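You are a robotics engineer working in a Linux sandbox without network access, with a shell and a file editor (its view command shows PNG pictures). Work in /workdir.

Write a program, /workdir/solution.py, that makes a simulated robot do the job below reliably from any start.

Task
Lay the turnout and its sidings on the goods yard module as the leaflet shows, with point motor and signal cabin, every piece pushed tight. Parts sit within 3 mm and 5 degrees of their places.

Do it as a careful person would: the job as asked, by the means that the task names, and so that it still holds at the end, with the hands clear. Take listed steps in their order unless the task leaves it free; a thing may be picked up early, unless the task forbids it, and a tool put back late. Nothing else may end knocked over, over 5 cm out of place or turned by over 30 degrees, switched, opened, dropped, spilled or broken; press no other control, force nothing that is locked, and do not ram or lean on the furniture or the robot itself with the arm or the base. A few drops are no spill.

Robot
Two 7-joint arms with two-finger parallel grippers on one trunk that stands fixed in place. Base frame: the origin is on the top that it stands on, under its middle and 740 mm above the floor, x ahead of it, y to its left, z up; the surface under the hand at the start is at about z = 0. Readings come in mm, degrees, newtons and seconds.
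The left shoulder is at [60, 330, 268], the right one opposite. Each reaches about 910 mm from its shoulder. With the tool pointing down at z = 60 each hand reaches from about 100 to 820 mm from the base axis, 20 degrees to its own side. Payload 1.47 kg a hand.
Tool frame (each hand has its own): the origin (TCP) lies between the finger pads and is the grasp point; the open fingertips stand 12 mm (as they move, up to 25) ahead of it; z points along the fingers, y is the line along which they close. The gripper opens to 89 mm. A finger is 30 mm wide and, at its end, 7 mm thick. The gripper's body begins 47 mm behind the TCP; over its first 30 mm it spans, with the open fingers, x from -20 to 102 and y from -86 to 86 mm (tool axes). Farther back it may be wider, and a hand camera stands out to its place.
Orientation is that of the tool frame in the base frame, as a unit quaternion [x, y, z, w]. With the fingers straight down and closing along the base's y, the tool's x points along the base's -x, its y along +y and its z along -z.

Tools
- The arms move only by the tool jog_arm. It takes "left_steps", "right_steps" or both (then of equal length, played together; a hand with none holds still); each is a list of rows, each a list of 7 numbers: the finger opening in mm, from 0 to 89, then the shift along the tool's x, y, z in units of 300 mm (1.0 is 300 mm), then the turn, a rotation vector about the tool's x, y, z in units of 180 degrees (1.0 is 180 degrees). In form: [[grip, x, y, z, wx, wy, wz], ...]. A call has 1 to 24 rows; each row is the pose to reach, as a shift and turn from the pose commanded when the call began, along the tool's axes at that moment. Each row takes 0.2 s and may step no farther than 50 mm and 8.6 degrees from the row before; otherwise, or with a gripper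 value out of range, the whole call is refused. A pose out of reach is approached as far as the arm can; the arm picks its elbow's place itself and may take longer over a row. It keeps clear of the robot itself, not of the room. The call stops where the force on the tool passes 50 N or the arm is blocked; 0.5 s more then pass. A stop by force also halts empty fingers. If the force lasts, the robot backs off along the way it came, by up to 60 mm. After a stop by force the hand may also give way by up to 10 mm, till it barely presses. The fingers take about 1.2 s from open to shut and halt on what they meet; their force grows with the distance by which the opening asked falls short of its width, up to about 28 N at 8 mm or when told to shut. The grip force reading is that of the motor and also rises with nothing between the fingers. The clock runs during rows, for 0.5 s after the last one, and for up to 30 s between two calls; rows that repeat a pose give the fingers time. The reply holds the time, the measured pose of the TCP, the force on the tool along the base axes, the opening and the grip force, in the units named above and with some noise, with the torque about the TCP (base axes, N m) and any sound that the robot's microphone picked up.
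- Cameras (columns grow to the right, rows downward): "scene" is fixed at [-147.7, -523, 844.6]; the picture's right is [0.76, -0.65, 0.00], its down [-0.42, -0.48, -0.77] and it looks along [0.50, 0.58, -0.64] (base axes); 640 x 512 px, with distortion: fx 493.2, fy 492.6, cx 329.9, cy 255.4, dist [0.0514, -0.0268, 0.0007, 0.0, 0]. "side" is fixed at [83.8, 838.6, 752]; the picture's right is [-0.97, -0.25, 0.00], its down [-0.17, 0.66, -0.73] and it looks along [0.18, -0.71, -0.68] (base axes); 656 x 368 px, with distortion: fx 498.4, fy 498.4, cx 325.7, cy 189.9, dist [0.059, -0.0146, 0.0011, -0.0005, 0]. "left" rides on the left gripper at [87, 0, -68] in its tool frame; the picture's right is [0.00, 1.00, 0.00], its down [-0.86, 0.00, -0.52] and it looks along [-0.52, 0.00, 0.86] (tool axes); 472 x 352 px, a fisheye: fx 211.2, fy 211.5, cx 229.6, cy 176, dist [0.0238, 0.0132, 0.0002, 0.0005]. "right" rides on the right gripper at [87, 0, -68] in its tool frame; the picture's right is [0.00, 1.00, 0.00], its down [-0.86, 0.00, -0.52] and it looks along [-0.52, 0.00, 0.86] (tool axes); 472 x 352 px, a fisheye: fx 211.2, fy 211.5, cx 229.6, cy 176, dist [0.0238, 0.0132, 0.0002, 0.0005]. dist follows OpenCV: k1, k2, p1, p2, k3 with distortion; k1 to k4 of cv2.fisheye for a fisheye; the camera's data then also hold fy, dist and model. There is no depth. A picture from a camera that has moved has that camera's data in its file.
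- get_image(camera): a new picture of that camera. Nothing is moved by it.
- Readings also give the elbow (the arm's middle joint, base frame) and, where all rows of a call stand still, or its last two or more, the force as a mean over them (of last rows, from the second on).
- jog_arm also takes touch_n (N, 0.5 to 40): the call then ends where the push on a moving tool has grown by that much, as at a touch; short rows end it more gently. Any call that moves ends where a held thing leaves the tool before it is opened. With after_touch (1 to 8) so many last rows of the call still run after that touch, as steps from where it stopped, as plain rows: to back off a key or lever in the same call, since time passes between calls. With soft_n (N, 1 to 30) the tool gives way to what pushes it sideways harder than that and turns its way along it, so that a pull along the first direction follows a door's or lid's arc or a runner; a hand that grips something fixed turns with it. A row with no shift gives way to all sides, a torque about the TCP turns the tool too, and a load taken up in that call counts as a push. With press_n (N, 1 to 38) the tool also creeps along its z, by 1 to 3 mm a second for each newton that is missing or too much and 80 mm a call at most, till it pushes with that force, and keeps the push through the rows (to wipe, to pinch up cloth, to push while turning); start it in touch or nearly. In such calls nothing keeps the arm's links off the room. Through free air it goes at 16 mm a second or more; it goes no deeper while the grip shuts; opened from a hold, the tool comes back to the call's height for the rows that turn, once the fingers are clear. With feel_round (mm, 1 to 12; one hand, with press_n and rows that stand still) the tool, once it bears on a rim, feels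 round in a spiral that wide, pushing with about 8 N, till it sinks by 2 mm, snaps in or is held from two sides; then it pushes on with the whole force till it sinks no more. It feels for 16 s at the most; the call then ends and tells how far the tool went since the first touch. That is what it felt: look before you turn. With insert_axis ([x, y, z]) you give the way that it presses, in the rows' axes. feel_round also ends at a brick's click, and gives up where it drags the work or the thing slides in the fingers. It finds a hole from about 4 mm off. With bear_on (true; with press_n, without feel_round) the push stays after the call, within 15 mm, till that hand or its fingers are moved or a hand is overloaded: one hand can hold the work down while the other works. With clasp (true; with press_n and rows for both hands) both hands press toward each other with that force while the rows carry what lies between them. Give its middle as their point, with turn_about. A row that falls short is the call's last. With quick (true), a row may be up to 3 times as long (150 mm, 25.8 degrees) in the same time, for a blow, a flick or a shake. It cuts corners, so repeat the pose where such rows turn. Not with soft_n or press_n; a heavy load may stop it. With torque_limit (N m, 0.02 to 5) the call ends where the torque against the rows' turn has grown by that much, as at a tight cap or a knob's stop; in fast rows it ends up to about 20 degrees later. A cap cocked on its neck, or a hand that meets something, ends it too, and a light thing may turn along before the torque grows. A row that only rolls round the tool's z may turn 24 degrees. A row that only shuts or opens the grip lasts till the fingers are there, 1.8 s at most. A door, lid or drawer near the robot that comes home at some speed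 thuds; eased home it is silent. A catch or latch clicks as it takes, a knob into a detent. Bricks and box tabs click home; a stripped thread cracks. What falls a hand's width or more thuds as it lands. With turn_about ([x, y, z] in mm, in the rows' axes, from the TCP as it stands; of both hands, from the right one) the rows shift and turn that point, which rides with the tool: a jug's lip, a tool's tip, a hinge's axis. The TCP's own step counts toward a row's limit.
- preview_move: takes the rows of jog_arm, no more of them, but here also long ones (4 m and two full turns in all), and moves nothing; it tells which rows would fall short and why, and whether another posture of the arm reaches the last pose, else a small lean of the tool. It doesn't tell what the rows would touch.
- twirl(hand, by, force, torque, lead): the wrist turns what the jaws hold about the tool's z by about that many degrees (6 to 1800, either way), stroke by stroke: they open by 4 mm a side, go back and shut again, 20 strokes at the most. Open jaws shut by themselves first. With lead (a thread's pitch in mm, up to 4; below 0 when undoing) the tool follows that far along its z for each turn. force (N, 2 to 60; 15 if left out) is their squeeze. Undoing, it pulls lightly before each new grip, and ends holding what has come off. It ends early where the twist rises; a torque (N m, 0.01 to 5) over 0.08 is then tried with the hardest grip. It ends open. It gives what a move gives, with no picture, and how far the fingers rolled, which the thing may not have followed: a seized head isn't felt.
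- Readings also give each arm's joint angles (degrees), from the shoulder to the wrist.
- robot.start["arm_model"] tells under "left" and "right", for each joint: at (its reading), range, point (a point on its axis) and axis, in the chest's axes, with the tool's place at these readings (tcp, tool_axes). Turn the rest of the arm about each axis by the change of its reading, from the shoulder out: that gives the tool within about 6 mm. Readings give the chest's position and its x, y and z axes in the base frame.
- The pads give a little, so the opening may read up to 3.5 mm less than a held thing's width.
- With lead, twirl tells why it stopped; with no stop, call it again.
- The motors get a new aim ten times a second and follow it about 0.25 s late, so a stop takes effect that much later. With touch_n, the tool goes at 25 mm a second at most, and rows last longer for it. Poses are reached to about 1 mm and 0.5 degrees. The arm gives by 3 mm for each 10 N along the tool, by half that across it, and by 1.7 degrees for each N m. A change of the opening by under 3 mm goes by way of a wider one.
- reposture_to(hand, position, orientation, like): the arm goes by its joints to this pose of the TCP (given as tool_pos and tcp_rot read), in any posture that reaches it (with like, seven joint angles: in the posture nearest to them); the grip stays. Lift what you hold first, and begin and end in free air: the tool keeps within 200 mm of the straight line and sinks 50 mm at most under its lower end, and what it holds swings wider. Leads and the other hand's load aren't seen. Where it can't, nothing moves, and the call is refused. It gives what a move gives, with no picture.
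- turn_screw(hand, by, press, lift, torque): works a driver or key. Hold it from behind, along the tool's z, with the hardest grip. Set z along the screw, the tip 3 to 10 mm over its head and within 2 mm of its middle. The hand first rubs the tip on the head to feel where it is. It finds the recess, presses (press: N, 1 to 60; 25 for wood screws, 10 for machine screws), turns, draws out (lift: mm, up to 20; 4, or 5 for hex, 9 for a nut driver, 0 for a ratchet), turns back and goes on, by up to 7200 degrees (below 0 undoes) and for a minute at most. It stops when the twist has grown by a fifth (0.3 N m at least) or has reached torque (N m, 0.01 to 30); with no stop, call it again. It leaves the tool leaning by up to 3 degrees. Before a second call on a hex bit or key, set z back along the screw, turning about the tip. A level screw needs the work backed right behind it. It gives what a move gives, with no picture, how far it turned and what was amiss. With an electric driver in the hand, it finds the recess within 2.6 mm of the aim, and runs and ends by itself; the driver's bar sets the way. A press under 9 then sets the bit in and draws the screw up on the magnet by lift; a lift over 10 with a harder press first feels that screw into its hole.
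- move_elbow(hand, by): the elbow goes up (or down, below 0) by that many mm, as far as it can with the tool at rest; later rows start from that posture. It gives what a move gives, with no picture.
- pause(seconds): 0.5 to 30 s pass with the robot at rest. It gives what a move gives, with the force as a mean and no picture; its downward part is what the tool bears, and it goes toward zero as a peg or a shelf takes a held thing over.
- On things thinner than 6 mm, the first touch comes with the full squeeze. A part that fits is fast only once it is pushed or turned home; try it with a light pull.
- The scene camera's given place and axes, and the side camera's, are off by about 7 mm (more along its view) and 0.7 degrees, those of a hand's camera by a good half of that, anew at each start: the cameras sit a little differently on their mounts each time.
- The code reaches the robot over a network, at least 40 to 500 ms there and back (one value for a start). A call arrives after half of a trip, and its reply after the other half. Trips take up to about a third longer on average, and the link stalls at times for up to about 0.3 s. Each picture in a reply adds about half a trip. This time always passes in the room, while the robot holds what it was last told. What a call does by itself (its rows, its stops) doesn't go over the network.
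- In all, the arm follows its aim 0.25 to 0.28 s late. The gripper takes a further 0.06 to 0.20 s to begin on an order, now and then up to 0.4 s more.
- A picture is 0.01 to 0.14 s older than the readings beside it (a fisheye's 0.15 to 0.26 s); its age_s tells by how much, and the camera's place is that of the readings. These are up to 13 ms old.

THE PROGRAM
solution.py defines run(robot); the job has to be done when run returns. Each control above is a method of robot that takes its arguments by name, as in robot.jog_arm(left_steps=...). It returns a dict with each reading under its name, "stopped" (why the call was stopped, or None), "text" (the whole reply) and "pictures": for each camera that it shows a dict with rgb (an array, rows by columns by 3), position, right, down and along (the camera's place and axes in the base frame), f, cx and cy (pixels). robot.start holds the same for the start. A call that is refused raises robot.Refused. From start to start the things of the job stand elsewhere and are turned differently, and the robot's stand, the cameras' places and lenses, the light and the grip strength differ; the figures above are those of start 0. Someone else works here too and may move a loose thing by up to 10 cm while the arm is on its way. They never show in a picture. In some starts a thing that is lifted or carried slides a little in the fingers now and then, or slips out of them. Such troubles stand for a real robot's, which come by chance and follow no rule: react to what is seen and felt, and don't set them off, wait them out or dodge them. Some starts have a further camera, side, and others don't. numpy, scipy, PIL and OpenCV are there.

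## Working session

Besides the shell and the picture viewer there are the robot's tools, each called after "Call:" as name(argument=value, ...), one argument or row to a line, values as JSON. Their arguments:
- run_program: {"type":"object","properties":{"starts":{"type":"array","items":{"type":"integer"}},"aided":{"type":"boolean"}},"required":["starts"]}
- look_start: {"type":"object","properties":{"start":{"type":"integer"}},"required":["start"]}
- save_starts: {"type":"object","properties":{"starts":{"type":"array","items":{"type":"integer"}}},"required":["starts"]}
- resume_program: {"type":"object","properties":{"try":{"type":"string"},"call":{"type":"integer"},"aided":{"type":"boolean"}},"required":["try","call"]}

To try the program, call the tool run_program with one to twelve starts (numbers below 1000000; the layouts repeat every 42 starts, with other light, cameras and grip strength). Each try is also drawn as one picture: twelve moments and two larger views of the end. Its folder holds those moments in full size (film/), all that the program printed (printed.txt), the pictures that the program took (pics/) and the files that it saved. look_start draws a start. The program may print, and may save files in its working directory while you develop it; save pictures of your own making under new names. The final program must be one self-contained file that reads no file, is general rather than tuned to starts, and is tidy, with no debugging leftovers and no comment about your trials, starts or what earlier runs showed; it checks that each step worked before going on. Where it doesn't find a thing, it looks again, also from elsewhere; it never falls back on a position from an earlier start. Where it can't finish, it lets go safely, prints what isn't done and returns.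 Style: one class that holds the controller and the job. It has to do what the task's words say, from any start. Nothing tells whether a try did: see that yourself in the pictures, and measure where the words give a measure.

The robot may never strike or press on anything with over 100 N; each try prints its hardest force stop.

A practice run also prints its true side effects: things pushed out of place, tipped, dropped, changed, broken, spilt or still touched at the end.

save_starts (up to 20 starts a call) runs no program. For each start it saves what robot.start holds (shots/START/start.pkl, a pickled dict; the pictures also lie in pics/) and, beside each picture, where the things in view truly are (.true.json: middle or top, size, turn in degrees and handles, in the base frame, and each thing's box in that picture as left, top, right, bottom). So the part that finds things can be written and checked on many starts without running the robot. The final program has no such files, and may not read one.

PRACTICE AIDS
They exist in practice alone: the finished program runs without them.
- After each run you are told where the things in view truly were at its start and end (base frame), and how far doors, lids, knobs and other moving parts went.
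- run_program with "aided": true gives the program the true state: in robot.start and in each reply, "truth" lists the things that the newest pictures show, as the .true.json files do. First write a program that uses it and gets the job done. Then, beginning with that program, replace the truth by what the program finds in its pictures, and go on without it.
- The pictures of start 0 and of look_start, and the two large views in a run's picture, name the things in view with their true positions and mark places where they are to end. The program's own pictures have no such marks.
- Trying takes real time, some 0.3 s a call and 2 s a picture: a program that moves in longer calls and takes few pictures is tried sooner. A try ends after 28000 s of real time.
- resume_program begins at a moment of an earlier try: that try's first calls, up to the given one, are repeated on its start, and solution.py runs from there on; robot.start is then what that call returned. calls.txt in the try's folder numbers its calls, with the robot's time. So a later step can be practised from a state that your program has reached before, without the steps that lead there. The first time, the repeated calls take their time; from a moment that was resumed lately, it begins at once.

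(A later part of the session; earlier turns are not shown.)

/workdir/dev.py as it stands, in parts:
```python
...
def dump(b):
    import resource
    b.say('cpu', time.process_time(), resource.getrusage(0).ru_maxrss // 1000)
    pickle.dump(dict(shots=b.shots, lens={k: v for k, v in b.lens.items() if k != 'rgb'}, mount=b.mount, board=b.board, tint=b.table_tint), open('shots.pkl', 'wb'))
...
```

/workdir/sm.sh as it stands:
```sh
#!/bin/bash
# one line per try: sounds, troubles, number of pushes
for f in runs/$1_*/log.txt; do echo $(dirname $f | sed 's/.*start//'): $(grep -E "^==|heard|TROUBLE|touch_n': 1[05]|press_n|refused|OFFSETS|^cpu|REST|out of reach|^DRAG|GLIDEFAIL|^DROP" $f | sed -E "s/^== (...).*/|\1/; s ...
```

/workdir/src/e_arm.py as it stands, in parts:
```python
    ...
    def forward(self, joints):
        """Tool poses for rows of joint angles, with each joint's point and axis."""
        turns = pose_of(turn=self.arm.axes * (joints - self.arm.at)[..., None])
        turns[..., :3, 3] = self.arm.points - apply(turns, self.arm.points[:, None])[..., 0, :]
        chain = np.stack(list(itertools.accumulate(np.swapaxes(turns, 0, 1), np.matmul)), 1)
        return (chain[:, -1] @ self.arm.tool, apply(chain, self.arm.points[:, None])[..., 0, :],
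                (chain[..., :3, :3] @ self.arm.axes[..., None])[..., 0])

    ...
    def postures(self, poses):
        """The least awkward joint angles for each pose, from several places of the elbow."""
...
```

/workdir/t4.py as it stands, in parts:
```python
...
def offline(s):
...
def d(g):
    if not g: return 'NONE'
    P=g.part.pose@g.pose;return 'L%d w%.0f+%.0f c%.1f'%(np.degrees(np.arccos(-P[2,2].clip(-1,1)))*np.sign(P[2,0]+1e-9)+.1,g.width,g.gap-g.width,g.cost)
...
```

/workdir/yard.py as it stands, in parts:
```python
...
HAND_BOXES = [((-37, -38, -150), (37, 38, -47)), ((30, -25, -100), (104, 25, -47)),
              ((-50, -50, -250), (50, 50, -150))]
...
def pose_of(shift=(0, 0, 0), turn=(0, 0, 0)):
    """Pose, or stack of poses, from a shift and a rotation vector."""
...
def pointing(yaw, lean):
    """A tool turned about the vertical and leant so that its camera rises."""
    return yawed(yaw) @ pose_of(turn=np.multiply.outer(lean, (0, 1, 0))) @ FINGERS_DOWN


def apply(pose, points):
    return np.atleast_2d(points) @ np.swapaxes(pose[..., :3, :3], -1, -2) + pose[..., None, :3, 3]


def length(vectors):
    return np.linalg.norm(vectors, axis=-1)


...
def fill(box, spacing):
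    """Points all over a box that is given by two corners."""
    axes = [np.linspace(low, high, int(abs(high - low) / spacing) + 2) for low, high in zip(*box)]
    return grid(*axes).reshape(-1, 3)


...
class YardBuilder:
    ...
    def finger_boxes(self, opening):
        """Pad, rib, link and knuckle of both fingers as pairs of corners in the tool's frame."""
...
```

Call:
run_program(
  starts=[0,14,23,22],
)

```text
start 0: the program ran to its end; ended at 673 s after 373 calls; force stops 0; side effects: none; picture: runs/028_start0/film.png
truly, at the start (base frame, mm): feeder track section middle [220.0, 350.0, 10.0], turned 13.0 degrees; turnout section middle [342.0, 245.0, 9.0], turned -4.0 degrees; level crossing section middle [212.0, 241.0, 9.0], turned -29.0 degrees; red buffer stop middle [279.0, 68.0, 13.0], turned -21.0 degrees; curved track section middle [357.0, 11.0, 9.0], turned 10.0 degrees; concrete buffer stop middle [321.0, -154.0, 14.0], turned 13.0 degrees; point motor middle [169.0, 41.0, 9.0], turned 175.0 degrees; signal cabin middle [157.0, 371.0, 23.0], turned -145.0 degrees; oil bottle middle [437.0, 536.0, 36.0], turned -90.0 degrees; viaduct leaflet middle [684.0, -457.0, 133.0], turned -90.0 degrees; swab tube middle [437.0, 591.0, 43.0], turned -90.0 degrees; rail cleaner bottle middle [437.0, 652.0, 48.0], turned -90.0 degrees; pier footing middle [365.0, -337.0, 11.0], turned -93.0 degrees; pier footing middle [365.0, -274.0, 11.0], turned -91.0 degrees; pier cap middle [365.0, -399.0, 9.0], turned -87.0 degrees; pier footing middle [365.0, -213.0, 11.0], turned -91.0 degrees
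truly, at the end (base frame, mm): feeder track section middle [456.0, 379.0, 22.0], turned 0.0 degrees; turnout section middle [442.0, 228.0, 21.0], turned 0.0 degrees; level crossing section middle [456.0, 81.0, 21.0], turned 0.0 degrees; red buffer stop middle [455.0, 30.0, 25.0], turned 0.0 degrees; curved track section middle [420.0, 39.0, 21.0], turned 0.0 degrees; concrete buffer stop middle [411.0, -54.0, 26.0], turned 0.0 degrees; point motor middle [483.0, 328.0, 21.0], turned -90.0 degrees; signal cabin middle [408.0, 372.0, 35.0], turned -90.0 degrees; oil bottle middle [437.0, 536.0, 36.0], turned -90.0 degrees; swab tube middle [437.0, 591.0, 43.0], turned -90.0 degrees; rail cleaner bottle middle [437.0, 652.0, 48.0], turned -90.0 degrees; grey cleaning caddy middle [187.0, 615.0, 12.0], turned -90.0 degrees; red polishing cloth middle [478.0, 820.0, 21.0]; goods yard leaflet middle [659.0, 104.0, 133.0], turned -92.0 degrees; track deck middle [242.0, -457.0, 8.0], turned -90.0 degrees; girder span middle [297.0, -394.0, 8.0], turned -93.0 degrees
Looking again: found no way to carry the signal cabin.
The goods yard is laid.

start 14: the program ran to its end; ended at 640 s after 354 calls; force stops 0; side effects: none; picture: runs/028_start14/film.png
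truly, at the start (base frame, mm): feeder track section middle [241.0, 341.0, 10.0], turned 0.0 degrees; turnout section middle [312.0, 197.0, 9.0], turned 4.0 degrees; level crossing section middle [197.0, 85.0, 9.0], turned -6.0 degrees; red buffer stop middle [259.0, -57.0, 13.0], turned -26.0 degrees; curved track section middle [349.0, -95.0, 9.0], turned -4.0 degrees; concrete buffer stop middle [178.0, -93.0, 14.0], turned -27.0 degrees; point motor middle [184.0, 7.0, 9.0], turned -174.0 degrees; signal cabin middle [178.0, 278.0, 23.0], turned 159.0 degrees; oil bottle middle [437.0, 486.0, 36.0], turned -90.0 degrees; swab tube middle [437.0, 541.0, 43.0], turned -90.0 degrees; rail cleaner bottle middle [437.0, 602.0, 48.0], turned -90.0 degrees; goods yard leaflet middle [623.0, 192.0, 133.0], turned -89.0 degrees; pier footing middle [365.0, -262.0, 11.0], turned -91.0 degrees; stone abutment middle [250.0, -264.0, 31.0], turned 94.0 degrees; pier footing middle [365.0, -324.0, 11.0], turned -91.0 degrees; girder span middle [297.0, -315.0, 8.0], turned -92.0 degrees
truly, at the end (base frame, mm): feeder track section middle [456.0, 329.0, 22.0], turned 0.0 degrees; turnout section middle [442.0, 178.0, 21.0], turned 0.0 degrees; level crossing section middle [456.0, 31.0, 21.0], turned 0.0 degrees; red buffer stop middle [455.0, -20.0, 25.0], turned 0.0 degrees; curved track section middle [420.0, -11.0, 21.0], turned 0.0 degrees; concrete buffer stop middle [411.0, -104.0, 26.0], turned 0.0 degrees; point motor middle [483.0, 278.0, 21.0], turned -90.0 degrees; signal cabin middle [408.0, 323.0, 35.0], turned -90.0 degrees; goods yard leaflet middle [623.0, 192.0, 133.0], turned -89.0 degrees; oil bottle middle [437.0, 486.0, 36.0], turned -90.0 degrees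; swab tube middle [437.0, 541.0, 43.0], turned -90.0 degrees; rail cleaner bottle middle [437.0, 602.0, 48.0], turned -90.0 degrees; grey cleaning caddy middle [187.0, 565.0, 12.0], turned -90.0 degrees; stone abutment middle [250.0, -264.0, 31.0], turned 94.0 degrees; track deck middle [242.0, -507.0, 8.0], turned -90.0 degrees; girder span middle [297.0, -443.0, 8.0], turned -92.0 degrees
Looking again: the fingers did not close on the red buffer stop as expected.
The goods yard is laid.

start 23: the program ran to its end; ended at 1266 s after 582 calls; force stops 0; side effects: none; picture: runs/028_start23/film.png
truly, at the start (base frame, mm): feeder track section middle [164.0, 341.0, 10.0], turned 26.0 degrees; turnout section middle [328.0, 287.0, 9.0], turned 10.0 degrees; level crossing section middle [244.0, 171.0, 9.0], turned 2.0 degrees; red buffer stop middle [249.0, -19.0, 13.0], turned 15.0 degrees; curved track section middle [339.0, 48.0, 9.0], turned -10.0 degrees; concrete buffer stop middle [316.0, -82.0, 14.0], turned -33.0 degrees; point motor middle [192.0, 240.0, 9.0], turned 177.0 degrees; signal cabin middle [183.0, 39.0, 23.0], turned 104.0 degrees; oil bottle middle [437.0, 536.0, 36.0], turned -90.0 degrees; swab tube middle [437.0, 591.0, 43.0], turned -90.0 degrees; rail cleaner bottle middle [437.0, 652.0, 48.0], turned -90.0 degrees; goods yard leaflet middle [642.0, 64.0, 133.0], turned -83.0 degrees; grey cleaning caddy middle [187.0, 615.0, 12.0], turned -90.0 degrees; pier footing middle [365.0, -212.0, 11.0], turned -91.0 degrees; stone abutment middle [250.0, -214.0, 31.0], turned 94.0 degrees; red polishing cloth middle [478.0, 821.0, 21.0]
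truly, at the end (base frame, mm): feeder track section middle [456.0, 379.0, 22.0], turned 0.0 degrees; turnout section middle [442.0, 228.0, 21.0], turned 0.0 degrees; level crossing section middle [456.0, 81.0, 21.0], turned 0.0 degrees; red buffer stop middle [456.0, 30.0, 25.0], turned 0.0 degrees; curved track section middle [420.0, 39.0, 21.0], turned 0.0 degrees; concrete buffer stop middle [411.0, -54.0, 26.0], turned 0.0 degrees; point motor middle [483.0, 328.0, 21.0], turned -90.0 degrees; signal cabin middle [408.0, 373.0, 35.0], turned -90.0 degrees; oil bottle middle [437.0, 536.0, 36.0], turned -90.0 degrees; swab tube middle [437.0, 591.0, 43.0], turned -90.0 degrees; rail cleaner bottle middle [437.0, 652.0, 48.0], turned -90.0 degrees; grey cleaning caddy middle [187.0, 615.0, 12.0], turned -90.0 degrees; red polishing cloth middle [478.0, 821.0, 21.0]; goods yard leaflet middle [642.0, 64.0, 133.0], turned -83.0 degrees; track deck middle [242.0, -457.0, 8.0], turned -90.0 degrees; girder span middle [297.0, -393.0, 8.0], turned -92.0 degrees
Looking again: found no way to the feeder.
Looking again: found no way to carry the point motor.
Looking again: found no way to carry the point motor.
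Looking again: found no way to carry the point motor.
The goods yard is laid.

start 22: the program ran to its end; ended at 1059 s after 567 calls; force stops 1, the hardest at 57 N; side effects: none; picture: runs/028_start22/film.png
truly, at the start (base frame, mm): feeder track section middle [208.0, 248.0, 10.0], turned -22.0 degrees; turnout section middle [294.0, 225.0, 9.0], turned 4.0 degrees; level crossing section middle [197.0, 136.0, 9.0], turned 6.0 degrees; red buffer stop middle [121.0, 100.0, 13.0], turned 35.0 degrees; curved track section middle [272.0, -4.0, 9.0], turned 9.0 degrees; concrete buffer stop middle [274.0, -133.0, 14.0], turned 21.0 degrees; point motor middle [102.0, 230.0, 9.0], turned 105.0 degrees; signal cabin middle [120.0, -36.0, 23.0], turned 55.0 degrees; goods yard leaflet middle [577.0, 110.0, 133.0], turned -89.0 degrees; swab tube middle [387.0, 541.0, 43.0], turned -90.0 degrees; oil bottle middle [387.0, 486.0, 36.0], turned -90.0 degrees; rail cleaner bottle middle [387.0, 602.0, 48.0], turned -90.0 degrees; red polishing cloth middle [428.0, 770.0, 21.0]; pier footing middle [315.0, -263.0, 11.0], turned -91.0 degrees; grey cleaning caddy middle [137.0, 565.0, 12.0], turned -90.0 degrees
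truly, at the end (base frame, mm): feeder track section middle [406.0, 329.0, 22.0], turned 0.0 degrees; turnout section middle [392.0, 178.0, 21.0], turned 0.0 degrees; level crossing section middle [406.0, 31.0, 21.0], turned 0.0 degrees; red buffer stop middle [406.0, -20.0, 25.0], turned 0.0 degrees; curved track section middle [370.0, -11.0, 21.0], turned 0.0 degrees; concrete buffer stop middle [362.0, -104.0, 26.0], turned 0.0 degrees; point motor middle [433.0, 278.0, 21.0], turned -90.0 degrees; signal cabin middle [358.0, 323.0, 35.0], turned -90.0 degrees; oil bottle middle [387.0, 486.0, 36.0], turned -90.0 degrees; swab tube middle [387.0, 541.0, 43.0], turned -90.0 degrees; rail cleaner bottle middle [387.0, 602.0, 48.0], turned -90.0 degrees; grey cleaning caddy middle [137.0, 565.0, 12.0], turned -90.0 degrees; goods yard leaflet middle [577.0, 110.0, 133.0], turned -89.0 degrees; red polishing cloth middle [428.0, 770.0, 21.0]; girder span middle [247.0, -444.0, 8.0], turned -93.0 degrees; stone abutment middle [200.0, -264.0, 31.0], turned 94.0 degrees
Looking again: a part has been moved.
Looking again: the feeder slipped out of the fingers.
Looking again: found no way to the point motor.
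Looking again: the point motor did not snap into its place.
Looking again: the signal cabin slipped out of the fingers.
The goods yard is laid.
```

```bash
cd /workdir; ./sm.sh 028; grep -n -B14 -A6 "no way to carry" runs/028_start0/log.txt | cut -c1-230
```

```text
0: |fee s |tur s |lev s |red s |cur x s |con s |poi GLIDEFAIL s |sig REACH GLIDEFAIL REACH T(found no way to carry the si) |sig r r s |ins OFFSETS [0.5 0.1 0.3] [0.5 0.5 0. ] [0.1 0. 0.1] [0.1 0.1 0.1] cpu 151 523
14: |fee s |tur s |lev s |red T(fingers did not close on the) |red r s |cur s |con s |poi s |sig s |ins OFFSETS [0.5 0.1 0. ] [0.5 0.5 0.1] [0.2 0.1 0.4] [0.2 0.2 0.1] cpu 108 454
22: |fee T(a part has been moved) |fee r T(feeder slipped out of the fi) |fee r s |tur s |lev s |red s |cur x s |con s |poi REF REACH T(found no way to the point mo) |poi r r x FEEL T(point motor did not s int) |poi r s |sig T(signal cabin slipped out of ) |sig R[1.0, 0.0, 0.0]F R[1.0, 0.0, 0.0]F r s |ins OFFSETS [0.2 0.3 0.7] [0.1 0.4 0.3] [0.3 0.1 0.3] [0.4 0.2 0.2] cpu 314 550
23: |fee REF REACH T(found no way to the feeder) |fee r s |tur s |lev s |red s |cur s, pop, pop s s |con s |poi r GLIDEFAIL REF REF REF T(found no way to carry the po) |poi r r GLIDEFAIL REF REF REF T(found no way to carry the po) |poi r r GLIDEFAIL REF T(found no way to carry the po) |poi r r s |sig s |ins OFFSETS [1. 0.2 0.2] [0.8 0.4 0. ] [0.4 0. 0.7] [0.1 0. 0.2] cpu 267 502
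233-   rep 472  [232.4, 372.4, 83.2] 1.0 [  -5  -35  -25  171   -3   58 -142] F [-0.2, 0.1, 0.2] o 51.3 
234- fit sig [47, 48] q2.78 s14153 d [ 0.2 -0.4  0. ] [ 0.   0.  -1.1]
235- fit sig [47, 48] q2.73 s13873 d [-0.1  0.4  0. ] [ 0.  0. -1.]
236-GRASP sig(157.4 370.4 -55.0) yaw -145 lean -30 w28.0 o42.0 cost2.1 [ 0.  -0.8 36.7] to [255.  412.5]
237-   jog 481  [232.2, 372.5, 83.2] [-0.  -0.4 -0.1] [  -5  -35  -25  171   -3   58 -142] F [-0.1, 0.4, 0.5] o 41.6 
238-   rep 484  [161.3, 373.2, 106.3] 0.0 [-29 -38   0 170   3  78   4] F [-0.3, 0.2, -0.2] o 41.6 
239- fit sig [49] q2.33 s4657 d [-0.4 -0.5  0. ] [ 0.   0.  -0.5]
240- fit sig [47, 48, 49] q2.65 s18754 d [0.3 0.5 0. ] [0.  0.  0.7]
241-   jog 487  [160.5, 373.6, 86.7] [-0.5  0.6  0.5] [-29 -34   0 172   3  72   4] F [-0.5, 0.1, 0.1] o 41.6 
242-   jog 490 {'touch_n': 4} [160.3, 372.0, 46.7] [-0.7 -1.   0.5] [-29 -24   0 174   4  60   4] F [0.3, -0.1, 0.5] o 41.6 
243-   jog 492  [160.3, 372.0, 46.8] [-0.7 -1.   0.6] [-29 -24   0 174   4  60   4] F [-0.2, 0.2, 1.2] o 27.9 
244-   jog 493  [160.3, 372.0, 46.8] [ -0.7  -1.  -12.1] [-29 -24   0 174   4  60   4] F [-0.3, 0.5, -0.3] o 27.9 ["left hand out of reach, approached as far as the arm can: row 1 (row 1: the arm would meet the robot's body; short
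245-GLIDEFAIL
246-   jog 494  [160.3, 372.0, 46.8] [ -0.7  -1.  -25.1] [-29 -24   0 174   4  60   4] F [0.5, -0.8, 0.6] o 27.9 ["left hand out of reach, approached as far as the arm can: row 1 (row 1: the arm would meet the robot's body; short 
247:TROUBLE found no way to carry the signal cabin
248-   jog 496 {'touch_n': 3} [160.3, 372.1, 46.8] [-0.7 -0.9 17.6] [-29 -24   0 174   4  60   4] F [-0.5, 0.7, 0.4] o 27.9 ["stopped in row 2  lies on the row's line, as far along as the tool got"]
249-   jog 497  [160.7, 372.9, 46.7] [-0.3 -0.1 -0.1] [-29 -24   0 174   4  60   4] F [0.3, -0.4, -0.5] o 32.4 
250-   jog 498  [160.7, 371.6, 130.0] [-0.3 -1.4  0. ] [-29 -42   0 168   3  84   5] F [0.7, 0.6, -0.5] o 32.4 
251-   jog 500  [231.1, 372.9, 130.8] [ 1.1 -0.1  0.8] [-25 -25   3 157   7  77   8] F [-0.2, 0.0, 0.3] o 32.4 
252-   jog 501  [231.0, 373.0, 130.7] [1.  0.  0.7] [-25 -25   3 157   7  77   9] F [-0.7, 0.5, -0.3] o 88.7 
253-   rep 503  [251.5, 647.3, 182.4] 1.0 [-55 -22  -1 148  -8  46  39] F [-0.4, -0.7, -0.2] o 88.3 
```

```bash
cd /workdir; grep -n -B12 -A22 "no way to the point motor" runs/028_start22/log.txt | cut -c1-260
```

```text
263-   rep 513  [209.3, 232.8, 79.0] 0.0 [  44  -32  -24  170   -4   58 -151] F [-0.4, -0.1, 0.4] o 30.8 
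264-   rep 516  [158.7, 182.2, 78.6] 1.0 [  44  -34   -3  173   14   57 -148] F [-0.7, 0.1, 0.5] o 30.8 
265- fit poi [61, 62] q2.64 s5828 d [ 2.6 -0.2  0. ] [0.  0.  0.3]
266- fit poi [61, 62] q2.32 s5119 d [-2.5  0.2  0. ] [0.  0.  0.2]
267-GRASP poi(102.1 230.1 -164.3) yaw 106 lean -30 w14.0 o23.0 cost6.1 [  0.  -13.9  10.7] to [180.  137.3]
268-   jog 532  [158.7, 182.2, 78.5] [-0.4  0.2 -0.5] [  44  -34   -3  173   14   57 -148] F [-0.5, 0.3, 0.4] o 23.1 
269-   ?? [ 93. 239.  92.] it found no way there; nothing moved
270-   !! refused reposture_to
271-   rep 532  [158.7, 182.2, 78.5] 146.0 [  44  -34   -3  173   14   57 -148] F [-0.5, 0.3, 0.4] o 23.1 
272-   jog 534  [219.5, 182.9, 78.6] [ 0.4  0.9 -0.4] [  40  -21   -8  164   10   54 -154] F [0.3, 1.1, 0.2] o 23.1 
273-   rep 538  [152.6, 239.1, 91.7] 2.0 [ 62 -32  -4 169 -10  72 -10] F [0.2, 0.5, 0.6] o 23.4 
274-   jog 539  [98.9, 239.7, 91.7] [ 6.1  0.4 -0.2] [ 69 -39   2 174  -1  75  -4] F [0.5, 0.0, 0.2] o 22.9 ["left hand out of reach, approached as far as the arm can: row 3 (row 3: the arm would meet the robot's body; short by 6.0 mm and 0.0 degrees)"]
275:TROUBLE found no way to the point motor
276-   jog 542  [99.1, 239.7, 91.7] [ 0.2  0.4 -0.2] [ 69 -39   2 174  -1  75  -4] F [0.0, -0.2, 0.8] o 28.2 
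277-   jog 542  [98.8, 240.3, 130.0] [-0.1  1.  -0. ] [ 69 -46   2 170  -1  86  -4] F [-0.1, 0.4, -0.3] o 28.2 
278-   jog 544  [219.3, 240.6, 130.0] [ 0.4  1.3 -0. ] [ 56 -28 -10 159 -18  77 -17] F [0.4, 0.7, 0.5] o 28.2 
279-   jog 546  [219.2, 240.9, 129.8] [ 0.3  1.6 -0.2] [ 56 -28 -10 160 -18  76 -17] F [-0.3, 0.6, 0.4] o 89.0 
280-   rep 549  [253.3, 644.0, 185.9] 1.0 [-56 -23   0 149  -8  46  40] F [0.0, 0.0, 0.0] o 89.0 
281-   rep 551  [253.5, 513.4, 185.8] 0.0 [-38 -47   1 164  -9  57  57] F [0.9, 0.2, -1.1] o 89.0 
282-   rep 554  [253.7, 383.3, 185.2] 0.0 [ -5 -62   1 168 -10  72  88] F [0.5, 0.4, -0.2] o 89.0 
283-   rep 557  [253.6, 253.3, 185.6] 2.0 [ 28 -51   3 163  -7  73 122] F [-0.3, 0.2, -0.6] o 89.0 
284-   rep 559  [253.8, 122.8, 186.0] 3.0 [ 48 -28   3 149  -5  67 143] F [0.4, -0.5, 0.9] o 89.0 
285-   rep 562  [253.8, -6.5, 185.4] 3.0 [ 59  -6   3 129  -5  65 155] F [-0.2, 0.1, 0.8] o 89.0 
286-   rep 564  [253.8, -137.1, 185.3] 3.0 [ 93  18 -27 102   4  72 155] F [-0.5, -0.6, 0.4] o 89.0 
287-FOUND board [390.  117.2] -0.0 poi(103.1 230.5 -164.4) sig(120.0 -35.6 144.9)
288-== point motor
289-   rep 572  [190.0, 167.6, 61.6] 1.0 [ 37 -21  26 166  -2  50 151] F [0.1, 0.3, -0.9] o 89.0 
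290-   rep 574  [150.8, 167.7, 78.9] 2.0 [ 46 -29  26 168   5  58 153] F [0.2, 0.3, -0.1] o 89.0 
291- fit poi [70, 71] q2.60 s6396 d [-0.5  0.   0. ] [0.  0.  0.3]
292- fit poi [70, 71] q1.42 s3575 d [ 0.  -1.6 -0.4] [ 0.5  0.  -0. ]
293- fit poi [70, 71] q0.94 s2764 d [ 0.  -1.5  2.2] [-3.7 -0.  -0. ]
294- fit poi [70, 71] q0.39 s753 d [ 1.   0.  -0.4] [ 0.  -0.3 -0. ]
295- fit poi [70, 71] q0.49 s958 d [ 1.  -0.  -0.3] [ 0.  -0.3  0. ]
296- fit poi [70, 71] q1.47 s3634 d [-1.4 -3.1  0. ] [-0.   0.  -1.4]
297- fit poi [70, 71] q2.55 s6533 d [-0.9  0.4  1.3] [1.7 5.3 0.4]
```

```bash
cd /workdir; grep -H -E "out of reach|\?\?" runs/02[4-8]_*/log.txt | sed -E 's/runs\///; s/\/log.txt//; s/left hand out of reach, approached as far as the arm can//; s/ +/ /g; s/F \[[^]]*\]//' | cut -c1-250; head -c 600 runs/028_start0/calls.txt; ls runs/028_start0
```

```text
024_start11: ?? [209. -43. 89.] it found no way there; nothing moved
024_start11: ?? [209. -43. 89.] it found no way there; nothing moved
024_start11: ?? [209. -43. 134.] it found no way there; nothing moved
024_start14: ?? [ 214. -109. 83.] it found no way there; nothing moved
024_start14: ?? [ 214. -109. 99.] it found no way there; nothing moved
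024_start14: ?? [ 214. -109. 144.] it found no way there; nothing moved
024_start14: ?? [ 196. -137. 59.] it found no way there; nothing moved
024_start14: ?? [ 196. -137. 99.] it found no way there; nothing moved
024_start14: jog 460 [197.0, -138.2, 122.5] [ 0.6 -0.8 63.5] [ 78 22 1 105 -14 69 146]  o 30.9 [': row 1 (row 1: the arm would meet the other arm; short by 8.0 mm and 0.0 degrees)']
024_start14: ?? [ 175. -115. 59.] it found no way there; nothing moved
024_start14: rep 460 [197.0, -138.2, 122.5] 20.0 [ 78 22 1 105 -14 69 146]  o 30.9 [': row 1 (row 1: the arm would meet the other arm; short by 8.0 mm and 0.0 degrees)']
024_start14: ?? [ 175. -115. 99.] it found no way there; nothing moved
024_start14: rep 460 [197.0, -138.2, 122.5] 18.0 [ 78 22 1 105 -14 69 146]  o 30.9 [': row 1 (row 1: the arm would meet the other arm; short by 8.0 mm and 0.0 degrees)']
024_start14: jog 464 [175.1, -116.2, 116.2] [ 0.5 -1.3 57.2] [ 78 13 5 121 -23 58 128]  o 30.9 [': row 2 (row 2: the arm would meet the other arm; short by 28.0 mm and 0.0 degrees)']
024_start23: ?? [170. 329. 91.] it found no way there; nothing moved
024_start23: ?? [170. 329. 98.] it found no way there; nothing moved
024_start23: jog 103 [170.6, 328.3, 109.8] [ 0.7 -0.2 18.8] [ 12 -31 31 168 -6 79 152]  o 31.0 [": row 2 (row 2: the arm would meet the robot's body; short by 19.0 mm and 0.0 degrees)"]
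024_start25: ?? [408. 427. 131.] it found no way there; nothing moved
024_start25: ?? [408. 427. 176.] it found no way there; nothing moved
026_start23: ?? [ 184. -111. 160.] it found no way there; nothing moved
027_start23: ?? [175. 318. 91.] it found no way there; nothing moved
027_start23: jog 114 [179.6, 318.1, 90.2] [ 4.5 0.3 -0.8] [ -8 -31 54 167 3 73 146]  o 35.7 [": row 3 (row 3: the arm would meet the robot's body; short by 5.0 mm and 0.0 degrees)"]
028_start0: jog 493 [160.3, 372.0, 46.8] [ -0.7 -1. -12.1] [-29 -24 0 174 4 60 4]  o 27.9 [": row 1 (row 1: the arm would meet the robot's body; short by 11.0 mm and 0.0 degrees)"]
028_start0: jog 494 [160.3, 372.0, 46.8] [ -0.7 -1. -25.1] [-29 -24 0 174 4 60 4]  o 27.9 [": row 1 (row 1: the arm would meet the robot's body; short by 25.0 mm and 0.0 degrees)"]
028_start22: ?? [ 93. 239. 92.] it found no way there; nothing moved
028_start22: jog 539 [98.9, 239.7, 91.7] [ 6.1 0.4 -0.2] [ 69 -39 2 174 -1 75 -4]  o 22.9 [": row 3 (row 3: the arm would meet the robot's body; short by 6.0 mm and 0.0 degrees)"]
028_start23: ?? [164. 337. 92.] it found no way there; nothing moved
028_start23: jog 107 [174.0, 335.9, 90.2] [ 9.9 -0.8 -1.3] [-13 -35 -2 172 5 73 9]  o 72.5 [": row 2 (row 2: the arm would meet the robot's body; short by 10.0 mm and 0.0 degrees)"]
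028_start23: ?? [493. 328. 97.] it found no way there; nothing moved
028_start23: ?? [553. 328. 187.] it found no way there; nothing moved
028_start23: ?? [553. 328. 187.] it found no way there; nothing moved
028_start23: ?? [492. 328. 96.] it found no way there; nothing moved
028_start23: ?? [552. 328. 186.] it found no way there; nothing moved
028_start23: ?? [552. 328. 186.] it found no way there; nothing moved
028_start23: ?? [491. 328. 100.] it found no way there; nothing moved
1 5.5 s reposture_to
2 6.5 s jog_arm
3 9.4 s reposture_to
4 10.5 s pause
5 10.5 s get_image
6 11.8 s reposture_to
7 12.9 s pause
8 12.9 s get_image
9 14.4 s reposture_to
10 15.4 s pause
11 15.5 s get_image
12 17.0 s reposture_to
13 18.1 s pause
14 18.1 s get_image
15 20.2 s reposture_to
16 21.2 s pause
17 21.3 s get_image
18 22.6 s reposture_to
19 23.6 s pause
20 23.6 s get_image
21 25.2 s reposture_to
22 26.2 s pause
23 26.3 s get_image
24 32.2 s reposture_to
25 33.3 s pause
26 33.3 s get_image
27 36.8 s reposture_to
28 37.9 s pause
29 38.0 s get_image
30 40.5 s reposture_to
31 41.5 s pause
3calls.txt
film
film.png
log.txt
pics
printed.txt
shots.pkl
solution.py
```

```bash
cd /workdir; grep -n -B8 -A8 "no way to carry" runs/028_start23/log.txt | sed -E 's/ +/ /g; s/F \[[^]]*\]//' | cut -c1-200 | head -90; grep -n "GRASP poi" runs/028_start23/log.txt;  grep -n -B12 -A1 "no way to the feeder" runs/028_start23/log.txt | sed -E 's/ +/ /g; s/F \[[^]]*\]//' | cut -c1-260
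```

```text
315- !! refused reposture_to
316- rep 727 [370.3, 287.9, 186.6] 102.0 [ 40 -33 -30 150 -18 60 -157]  o 42.0 
317- jog 728 [308.9, 288.3, 186.6] [-0.4 1.1 -0.4] [ 36 -48 -25 159 -20 67 -153]  o 42.0 
318- jog 731 [369.5, 288.0, 187.1] [0.2 0.8 0.1] [ 40 -33 -30 150 -18 61 -156]  o 42.0 
319- ?? [553. 328. 187.] it found no way there; nothing moved
320- !! refused reposture_to
321- rep 731 [369.5, 288.0, 187.1] 102.0 [ 40 -33 -30 150 -18 61 -156]  o 42.0 
322- jog 732 [310.1, 287.7, 186.5] [ 0.8 0.5 -0.5] [ 37 -48 -25 159 -20 67 -153]  o 42.0 
323:TROUBLE found no way to carry the point motor
324- jog 742 {'touch_n': 3} [309.2, 287.4, 26.8] [-0.1 0.2 2.8] [ 40 -16 -38 172 -25 23 -154]  o 42.0 ["stopped in row 24 lies on the row's line, as far along as the tool got"]
325- jog 743 [309.2, 287.4, 26.7] [-0.1 0.2 -0.1] [ 40 -16 -38 172 -25 23 -154]  o 46.9 
326- jog 745 [309.4, 287.4, 130.8] [0.1 0.2 0.8] [ 36 -42 -29 166 -23 55 -152]  o 46.9 
327- jog 747 [309.4, 287.3, 130.5] [0.1 0.1 0.5] [ 36 -42 -29 166 -23 55 -152]  o 88.9 
328- rep 752 [253.1, 645.4, 184.1] 1.0 [-55 -22 -1 149 -8 45 39]  o 88.9 
329- rep 755 [253.1, 514.7, 184.1] 0.0 [-39 -46 1 164 -9 57 56]  o 88.9 
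330- rep 759 [252.9, 384.6, 183.2] 0.0 [ -5 -62 1 169 -10 72 88]  o 88.9 
331- rep 762 [253.2, 254.0, 184.1] 2.0 [ 27 -51 3 164 -7 73 122]  o 88.9 
--
394- !! refused reposture_to
395- rep 870 [368.8, 287.0, 186.8] 102.0 [ 41 -33 -31 150 -19 61 -156]  o 42.5 
396- jog 872 [307.8, 287.4, 186.1] [-0.7 0.1 -0.1] [ 37 -48 -25 160 -20 67 -152]  o 42.5 
397- jog 874 [368.6, 286.9, 185.9] [ 0.1 -0.4 -0.3] [ 41 -34 -31 150 -19 60 -156]  o 42.5 
398- ?? [552. 328. 186.] it found no way there; nothing moved
399- !! refused reposture_to
400- rep 874 [368.6, 286.9, 185.9] 102.0 [ 41 -34 -31 150 -19 60 -156]  o 42.5 
401- jog 876 [308.1, 287.6, 185.4] [-0.4 0.3 -0.8] [ 37 -48 -25 160 -20 67 -152]  o 42.5 
402:TROUBLE found no way to carry the point motor
403- jog 885 {'touch_n': 3} [308.8, 287.3, 25.8] [ 0.3 -0. 1.9] [ 40 -16 -38 172 -26 23 -153]  o 42.5 ["stopped in row 24 lies on the row's line, as far along as the tool got"]
404- jog 887 [308.8, 287.4, 25.8] [ 0.3 0.1 -0. ] [ 40 -16 -38 172 -26 23 -153]  o 47.2 
405- jog 888 [307.2, 288.1, 130.7] [-1.3 0.8 0.7] [ 36 -43 -29 166 -24 55 -152]  o 47.2 
406- jog 890 [307.4, 288.0, 130.6] [-1.1 0.7 0.6] [ 36 -43 -29 166 -24 55 -152]  o 88.7 
407- rep 895 [333.4, 645.5, 193.5] 3.0 [-44 -13 -3 138 -10 47 50]  o 88.7 
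408- rep 899 [333.6, 514.7, 194.1] 0.0 [-30 -30 1 152 -11 53 67]  o 88.7 
409- rep 902 [333.4, 384.8, 193.4] 1.0 [ -6 -38 2 157 -10 61 90]  o 88.7 
410- rep 906 [333.2, 254.1, 194.0] 0.0 [ 22 -33 0 152 -10 65 117]  o 88.7 
--
462- jog 1000 [307.5, 287.4, 69.6] [0.2 0. 0.1] [ 48 -18 -42 159 -13 51 -162]  o 48.5 
463- jog 1004 {'touch_n': 4} [306.9, 287.7, 29.8] [-0.4 0.3 0.3] [ 52 -8 -46 160 -6 40 -168]  o 48.5 
464- jog 1005 [307.0, 287.6, 30.0] [-0.3 0.2 0.5] [ 52 -8 -46 160 -6 40 -168]  o 42.0 
465-GLIDEFAIL
466- jog 1007 [307.0, 288.2, 99.2] [-0.3 0.8 -0.8] [ 46 -24 -39 157 -14 58 -160]  o 42.0 
467- ?? [491. 328. 100.] it found no way there; nothing moved
468- !! refused reposture_to
469- rep 1007 [307.0, 288.2, 99.2] 101.0 [ 46 -24 -39 157 -14 58 -160]  o 42.0 
470:TROUBLE found no way to carry the point motor
471- jog 1019 {'touch_n': 3} [307.5, 287.7, 30.0] [0.2 0.3 3. ] [ 52 -8 -45 160 -6 40 -168]  o 42.0 ["stopped in row 24 lies on the row's line, as far along as the tool got"]
472- jog 1020 [307.5, 287.6, 29.9] [ 0.2 0.2 -0.1] [ 52 -8 -45 160 -6 40 -168]  o 47.0 
473- jog 1022 [306.9, 287.4, 129.9] [-0.4 0. -0.1] [ 45 -29 -36 155 -15 65 -158]  o 47.0 
474- jog 1024 [306.9, 287.2, 129.8] [-0.4 -0.2 -0.2] [ 45 -28 -37 154 -14 65 -158]  o 88.6 
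475- rep 1029 [292.6, 645.1, 214.2] 1.0 [-50 -20 -1 141 -8 51 45]  o 88.6 
476- rep 1032 [293.2, 514.6, 213.8] 0.0 [-33 -39 1 155 -9 59 62]  o 88.6 
477- rep 1036 [292.5, 384.4, 213.8] 0.0 [ -5 -50 1 160 -10 70 89]  o 88.6 
478- rep 1039 [292.9, 254.3, 213.3] 0.0 [ 26 -43 0 155 -9 73 119]  o 88.6 
271:GRASP poi(192.4 240.3 -92.6) yaw 87 lean -30 w42.0 o56.0 cost2.9 [ 0.6 -0.  11.5] to [304.9 287.4]
299:GRASP poi(299.1 287.1 -0.2) yaw -0 lean 0 w42.0 o51.0 cost4.6 [0.  0.  9.5] to [488.9 328.2]
351:GRASP poi(298.7 287.4 -0.0) yaw 180 lean 0 w42.0 o56.0 cost1.9 [-0.  -0.   9.5] to [304.9 287.4]
378:GRASP poi(298.5 287.3 -0.0) yaw -0 lean 0 w42.0 o51.0 cost6.6 [ 0.  -0.   9.5] to [488.9 328.2]
430:GRASP poi(299.1 287.3 -0.3) yaw 180 lean 0 w42.0 o56.0 cost1.9 [0.  0.  9.5] to [304.9 287.4]
457:GRASP poi(298.8 287.4 -0.0) yaw -0 lean 15 w42.0 o48.0 cost7.1 [ 0.6  0.  11. ] to [488.9 328.2]
498:GRASP poi(299.1 287.5 -0.1) yaw 180 lean 0 w42.0 o56.0 cost1.9 [ 0.  -0.   9.5] to [304.9 287.4]
525:GRASP poi(298.3 287.3 0.2) yaw -90 lean 0 w14.0 o20.0 cost7.9 [  0.  -13.9  12.8] to [488.9 328.2]
18- rep 79 [198.0, 238.0, 77.2] 1.0 [ 21 -34 24 171 7 60 155]  o 88.6 
19- rep 82 [300.8, 305.8, 81.0] 1.0 [ 4 -32 2 173 2 39 124]  o 88.6 
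20- fit fee [13, 14] q2.40 s11839 d [-0.2 0.1 0. ] [0. 0. 1.2]
21- fit fee [13, 14] q1.47 s7335 d [-0.1 -3.2 0. ] [0. 0. 0.6]
22-GRASP fee(164.1 340.6 26.0) yaw -154 lean -30 w64.0 o73.0 cost6.0 [ -2.1 -32. 13.7] to [ 205.3 -144.4]
23- jog 100 [300.8, 305.6, 81.1] [ 0.4 -0.3 -0.3] [ 4 -32 2 173 1 39 125]  o 72.5 
24- ?? [164. 337. 92.] it found no way there; nothing moved
25- !! refused reposture_to
26- rep 100 [300.8, 305.6, 81.1] 116.0 [ 4 -32 2 173 1 39 125]  o 72.5 
27- jog 103 [361.0, 305.2, 80.7] [ 0.6 -0.7 -0.7] [ 3 -17 2 162 1 35 124]  o 72.5 
28- rep 106 [224.4, 336.9, 91.1] 1.0 [-11 -22 -1 163 7 68 10]  o 72.5 
29- jog 107 [174.0, 335.9, 90.2] [ 9.9 -0.8 -1.3] [-13 -35 -2 172 5 73 9]  o 72.5 ["left hand out of reach, approached as far as the arm can: row 2 (row 2: the arm would meet the robot's body; short by 10.0 mm and 0.0 degrees)"]
30:TROUBLE found no way to the feeder
31- jog 110 [174.6, 335.9, 90.2] [ 0.6 -0.8 -1.3] [-13 -34 -2 172 5 73 9]  o 77.8 
```

```bash
cd /workdir; export OMP_NUM_THREADS=1; cat t4.py | head -40; cat > /tmp/d2.py <<'E'
import sys; sys.path.insert(0,'/workdir')
from t4 import *
b=offline(23)
for z,lean in ((52,0),(97,0),(52,15),(100,15),(52,-15),(52,-30)):
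    print(z,lean,*b.postures((pose_of((490,328,z))@pointing(0,lean))[None]))
for x in (490,440,300):
  for lean in (0,15,30,45): print(x,lean,*b.postures((pose_of((x,328,30))@pointing(180,lean))[None]))
E
python /tmp/d2.py; grep -h "GRASP poi" runs/02[2-8]_*/log.txt | grep -E "to \[4[0-9][0-9]" | cut -c1-100
```

```text
# offline planning on the true layouts
from off import *
from lay import things
import types,sys
def offline(s):
    st=pickle.load(open(f'shots/{s}/start.pkl','rb'));r=types.SimpleNamespace(start=st)
    b=YardBuilder(r);L=things(s);T=truths(b,L)
    oil=[t['centre'] for t in L if t['name'].startswith('oil')]
    if oil: bx,by=(390 if oil[0][0]<415 else 440),oil[0][1]-84-285+0
    else:
        ab=[t['centre'] for t in L if 'footing' in t['name']];bx,by=440,max(a[1] for a in ab)+381
    b.board=pose_of((bx,by,0));b.parts['stub'].pose=b.board@pose_of(STUB)
    for n in PLACES: b.parts[n].pose=T[n]
    b.map_room();return b
def d(g):
    if not g: return 'NONE'
    P=g.part.pose@g.pose;return 'L%d w%.0f+%.0f c%.1f'%(np.degrees(np.arccos(-P[2,2].clip(-1,1)))*np.sign(P[2,0]+1e-9)+.1,g.width,g.gap-g.width,g.cost)
if __name__=='__main__':
  for s in map(int,sys.argv[1:]):
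    b=offline(s);out=[];t=time.time()
    for n in PLACES:
        p=b.parts[n];pl=b.place_of(p);tg=pl@pose_of((-RUN_UP/6*(n=='curve'),-RUN_UP,0)) if n in TRACK_LENGTH else pl
        b.map_heights(p);G=b.carrying_grips(p);g=b.choose_grip(G,tg,p.middle)
        if not g or g.cost>4.5:
            o=n[:3]+' '+d(g)
            if not g or g.cost>6: o+=' aside '+d(b.detour(p,G))
            out.append(o)
        if n in TRACK_LENGTH:
            p.pose=tg;g=b.choose_grip(b.pushing_grips(p),pl,np.array([0,-24,0]))
            if not g or s==0 or g.cost>6: out.append(n[:3]+' push '+d(g)+(' s%.0f'%g.centre[1] if g else ''))
        p.pose=pl
    print(s,'%.0fs'%(time.time()-t),' | '.join(out),flush=True)
52 0 [[ -55.77546858   18.92702499   54.87284513  135.94556038  -26.86083925   35.94208723 -160.13760936]] [1.38496604]
97 0 [[ -59.23510829    8.67448408   59.60803293  135.43050296  -11.49392635   40.72825801 -171.17385707]] [3.61509451]
52 15 [[ -50.82907066   31.30285888   54.31212732  120.731056    -28.48793151   59.55836322 -158.61385457]] [1.2036784]
100 15 [[ -56.43613892   26.62056654   61.34071484  119.3051821   -24.08231028   65.38526228 -161.13469369]] [1.65199392]
52 -15 [[ -43.18741897    8.8202753    39.20952214  149.03401036  -25.13985944   10.04520915 -160.81883019]] [1.16160569]
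52 -30 [[-31.00410939  12.00881497  38.79741579 157.95253367  30.36520508 -20.21498855 153.63081165]] [0.53563124]
490 0 [[  0.29660071  13.92142097   0.00966591 137.34715095   0.00396559  28.72394271   0.28495877]] [0.00000002]
490 15 [[  0.43696787  10.74243278  -0.16930307 149.91575511  -0.4090242    4.33464571   0.66085656]] [0.00003199]
490 30 [[  1.09272926  14.95149071  -0.63013002 158.76823476   0.22131216 -23.72552634   0.28305629]] [0.00008869]
490 45 [[ -1.08149076  28.23324776   1.77719043 161.75489338   1.12590855 -54.99476379  -0.91074235]] [0.00084265]
440 0 [[  0.33292379   6.8246712    0.0116339  147.73784691   0.00734992  25.42999641   0.32029608]] [0.00000004]
440 15 [[  0.38531734   4.18604912  -0.22152409 159.79399756  -1.01602891   1.01276837   1.16231525]] [0.00017131]
440 30 [[ -0.41821294  10.64805928   1.23078098 168.07887209   1.20763456 -28.73604819  -0.50204558]] [0.00053702]
440 45 [[ -1.72655739  28.64915719   2.49493471 169.78722014   1.29536332 -63.436684    -1.1106124 ]] [0.00153253]
300 0 [[  0.52874842 -17.708093     0.01164192 175.11238666   0.02393818  22.5882204    0.49974652]] [0.67646908]
300 15 [[  0.28097582 -24.64684873   0.27091772 181.          -0.44684828   2.14351968   0.96815001]] [inf]
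300 30 [[  -0.3031541  -116.           -1.58954862  181.           -1.47470643   82.80406432    0.4960579 ]] [inf]
300 45 [[ -3.29178189  56.08587747   3.60323527 181.           1.24018574 -95.          -2.68783369]] [inf]
GRASP poi(306.5 98.6 164.7) yaw 165 lean -15 w42.0 o51.0 cost3.6 [-0.1 -0.  10.9] to [439.  278.1]
GRASP poi(230.3 194.7 -90.2) yaw -90 lean 15 w42.0 o48.0 cost3.7 [ 0.6 -0.  11. ] to [488.8 528.3]
GRASP poi(186.6 137.7 -179.5) yaw -179 lean -15 w42.0 o51.0 cost3.7 [-0.1  0.  10.9] to [439.1 278.3
GRASP poi(229.7 194.9 -89.9) yaw -90 lean 15 w42.0 o48.0 cost6.4 [ 0.6  0.  11. ] to [488.9 328.2]
GRASP poi(183.9 7.6 -83.7) yaw 96 lean 30 w42.0 o51.0 cost3.5 [-0.9 -0.  11.4] to [489.  278.2]
GRASP poi(164.9 167.1 -178.6) yaw -179 lean -15 w42.0 o51.0 cost4.3 [-0.6  0.  11. ] to [439.  278.1
GRASP poi(254.6 243.6 -89.5) yaw -90 lean 15 w42.0 o48.0 cost4.8 [ 0.6 -0.  11. ] to [488.9 378.2]
GRASP poi(304.8 519.5 -89.7) yaw -90 lean 0 w42.0 o47.0 cost6.1 [ 0.8 -0.   9.6] to [489.  428.1]
GRASP poi(169.1 41.3 -95.3) yaw -95 lean 0 w42.0 o51.0 cost5.5 [-0.  -0.   9.5] to [489.  328.2]
GRASP poi(183.8 7.6 -83.6) yaw 96 lean 30 w42.0 o51.0 cost3.5 [-0.9  0.  11.4] to [488.8 278.3]
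GRASP poi(186.6 136.3 179.7) yaw 180 lean -15 w42.0 o51.0 cost3.7 [-0.1  0.  10.9] to [439.  277.9]
GRASP poi(431.8 223.3 0.2) yaw 0 lean -15 w42.0 o51.0 cost3.0 [-0.1  0.  10.9] to [439.  277.9]
GRASP poi(299.1 287.1 -0.2) yaw -0 lean 0 w42.0 o51.0 cost4.6 [0.  0.  9.5] to [488.9 328.2]
GRASP poi(298.5 287.3 -0.0) yaw -0 lean 0 w42.0 o51.0 cost6.6 [ 0.  -0.   9.5] to [488.9 328.2]
GRASP poi(298.8 287.4 -0.0) yaw -0 lean 15 w42.0 o48.0 cost7.1 [ 0.6  0.  11. ] to [488.9 328.2]
GRASP poi(298.3 287.3 0.2) yaw -90 lean 0 w14.0 o20.0 cost7.9 [  0.  -13.9  12.8] to [488.9 328.2]
```

```bash
cd /workdir; export OMP_NUM_THREADS=1; cat > /tmp/d3.py <<'E'
import sys,re,glob; sys.path.insert(0,'/workdir')
from t4 import *
np.set_printoptions(suppress=True,precision=1,linewidth=200)
b=offline(23)
a=np.array([46,-24,-39,157,-14,58,-160.]);c=np.array([-56.4,26.6,61.3,119.3,-24,65.4,-161])
print(b.forward(np.linspace(a,c,7))[0][:,:3,3])
rows=[]
for f in sorted(glob.glob('runs/0[12][0-9]_*/log.txt')):
    for l in open(f):
        m=re.match(r'\s+(jog|rep) \d+ .*?\[(-?[\d.]+), (-?[\d.]+), (-?[\d.]+)\].*\[\s*((?:-?\d+\s*){7})\] F .* o ([\d.]+)(.*)',l)
        if not m: continue
        p=np.array(m.group(2,3,4),float);j=np.array(m.group(5).split(),float)
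        if np.hypot(*(p[:2]-(60,330)))>175 or p[2]>260: continue
        rows.append((f[5:-8],m.group(1),p,j,float(m.group(6)),"robot's body" in m.group(7) and m.group(1)=='jog'))
pickle.dump(rows,open('/tmp/rows.pkl','wb'))
out=[];seen=set()
for f,k,p,j,o,bad in rows:
    key=(tuple((p/3).round()),tuple((j/3).round()),bad)
    if key in seen: continue
    seen.add(key)
    T=b.forward(j[None])[0][0];T[:3,3]=p
    def gap(P): return length(apply(T,P)[:,:2]-(60,330)).min()
    act=np.vstack([fill(x,4) for x in b.finger_boxes(o)]);op=np.vstack([fill(x,4) for x in b.finger_boxes(89)])
    hull=fill(((-15,-52,-47),(15,52,25)),3);palm=np.vstack([fill(x,5) for x in HAND_BOXES]);body=fill(((-20,-86,-77),(102,86,-47)),4)
    out.append((gap(hull),f,k,p,round(o),bad,np.array([gap(np.zeros(3)),gap(act),gap(op),gap(hull),gap(palm),gap(body)]),'y%.0f l%.0f'%(np.degrees(np.arctan2(-T[0,1],T[1,1])),np.degrees(np.arctan2(T[2,0],-T[2,2])))))
out.sort(key=lambda r:r[0])
for i,r in enumerate(out):
    if i<32 or r[5]: print(*r[1:])
E
python /tmp/d3.py
```

```text
[[306.1 286.8 100.1]
 [344.  324.9 113.4]
 [371.5 346.9 112.6]
 [394.2 354.   98.7]
 [417.4 348.3  81.3]
 [447.6 335.3  76.2]
 [489.9 327.8 100. ]]
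024_start23 jog [169.7 327.8 130. ] 35 False [109.7  68.1  54.9  50.6  72.9  14.8] y-64 l44
024_start23 rep [169.9 327.9 143.1] 31 False [109.9  69.7  55.2  50.9  72.4  15.1] y-64 l45
026_start23 jog [170.3 329.  203.4] 31 False [110.3  69.7  55.4  51.2  74.5  16.3] y-64 l45
024_start23 jog [170.5 328.3 109.9] 35 False [110.5  68.5  55.6  51.4  75.   16.4] y-65 l45
024_start23 jog [170.6 328.3 109.8] 31 True [110.6  69.7  55.7  51.5  75.1  16.5] y-65 l45
027_start23 jog [175.7 317.5  71.8] 31 False [116.4  72.8  62.9  58.9  80.6  68.5] y115 l-31
027_start23 jog [175.5 315.7  56.5] 22 False [116.4  76.3  63.3  59.1  81.2  70.3] y115 l-31
027_start23 rep [176.  315.7  92. ] 31 False [116.9  74.3  64.   59.8  81.4  70.5] y116 l-30
027_start23 jog [176.3 315.5  31.3] 31 False [117.2  74.2  64.3  60.2  81.1  70.3] y116 l-30
027_start23 jog [179.6 318.1  90.2] 36 True [120.2  81.6  66.5  61.1  81.   28.5] y-65 l45
027_start23 jog [179.9 317.9  90.3] 41 False [120.5  80.3  66.6  61.4  81.4  28.6] y-65 l45
027_start23 jog [180.5 317.5 130.9] 41 False [121.1  82.2  67.7  62.2  81.   29.9] y-64 l45
028_start23 jog [180.2 308.6  72.6] 36 False [122.1  80.3  70.2  65.7  87.6  78.7] y116 l-30
028_start23 jog [179.7 308.1  44.2] 22 False [121.7  84.   70.4  65.7  87.4  79.9] y116 l-30
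028_start23 rep [180.2 308.   91.7] 36 False [122.2  80.5  70.3  65.7  88.   78.8] y115 l-30
028_start23 jog [179.9 307.8  31.5] 22 False [121.9  84.6  70.8  66.1  87.9  80.6] y117 l-30
028_start23 jog [180.  307.8  31.6] 36 False [122.   81.   71.   66.4  87.   80. ] y117 l-29
017_start22 jog [ 93.1 239.6  71.7] 25 False [ 96.3  70.8  85.1  70.7  86.4 101.3] y105 l-29
017_start22 rep [ 93.4 239.1  92.2] 89 False [ 96.8  85.5  85.6  70.8  89.1 103.6] y106 l-31
023_start22 jog [ 92.7 239.  103.3] 31 True [ 96.7  71.5  86.1  71.   88.  102.7] y106 l-30
017_start22 jog [ 92.6 238.9  45.5] 14 True [ 96.8  70.8  85.8  71.   88.  102.7] y105 l-30
017_start22 jog [ 92.9 238.8  32.4] 25 False [ 97.   71.   85.   71.   88.  102.7] y104 l-30
023_start22 jog [ 92.7 238.8 103.5] 36 False [ 96.9  72.3  86.3  71.2  88.2 102.9] y106 l-30
028_start22 jog [ 98.8 240.3 130. ] 28 False [ 97.7  71.3  83.7  71.3  88.4 103.1] y106 l-30
023_start22 rep [ 93.2 238.6 143.5] 31 False [ 97.2  72.   86.5  71.5  88.5 103.2] y106 l-30
023_start22 jog [ 93.2 238.5 130. ] 36 False [ 97.3  72.7  86.7  71.6  88.6 103.3] y106 l-30
016_start8 jog [ 92.6 451.5  98.7] 33 False [125.8  89.4  78.8  71.6  75.8  41.8] y120 l40
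028_start22 jog [ 98.9 239.7  91.7] 23 True [ 98.3  71.7  84.1  71.8  88.9 103.7] y105 l-30
016_start8 rep [ 94.5 451.8  83.3] 33 False [126.6  90.3  78.9  71.9  76.7  40.3] y120 l40
028_start22 jog [ 99.1 239.7  91.7] 28 False [ 98.4  71.9  84.   71.9  89.  103.7] y105 l-30
016_start8 jog [ 94.1 452.2  46.6] 33 False [126.9  90.5  79.9  72.7  76.8  42.3] y119 l40
023_start15 jog [147.3 246.3  30.4] 56 False [120.9  81.2  79.   73.   94.1 101.1] y98 l-30
028_start23 jog [174.  335.9  90.2] 72 True [114.2  82.9  85.8  79.4  97.2 111.6] y-154 l-31
028_start0 jog [160.3 372.   46.8] 28 True [108.7  80.4  88.9  80.3  97.5 112.2] y-144 l-30
```

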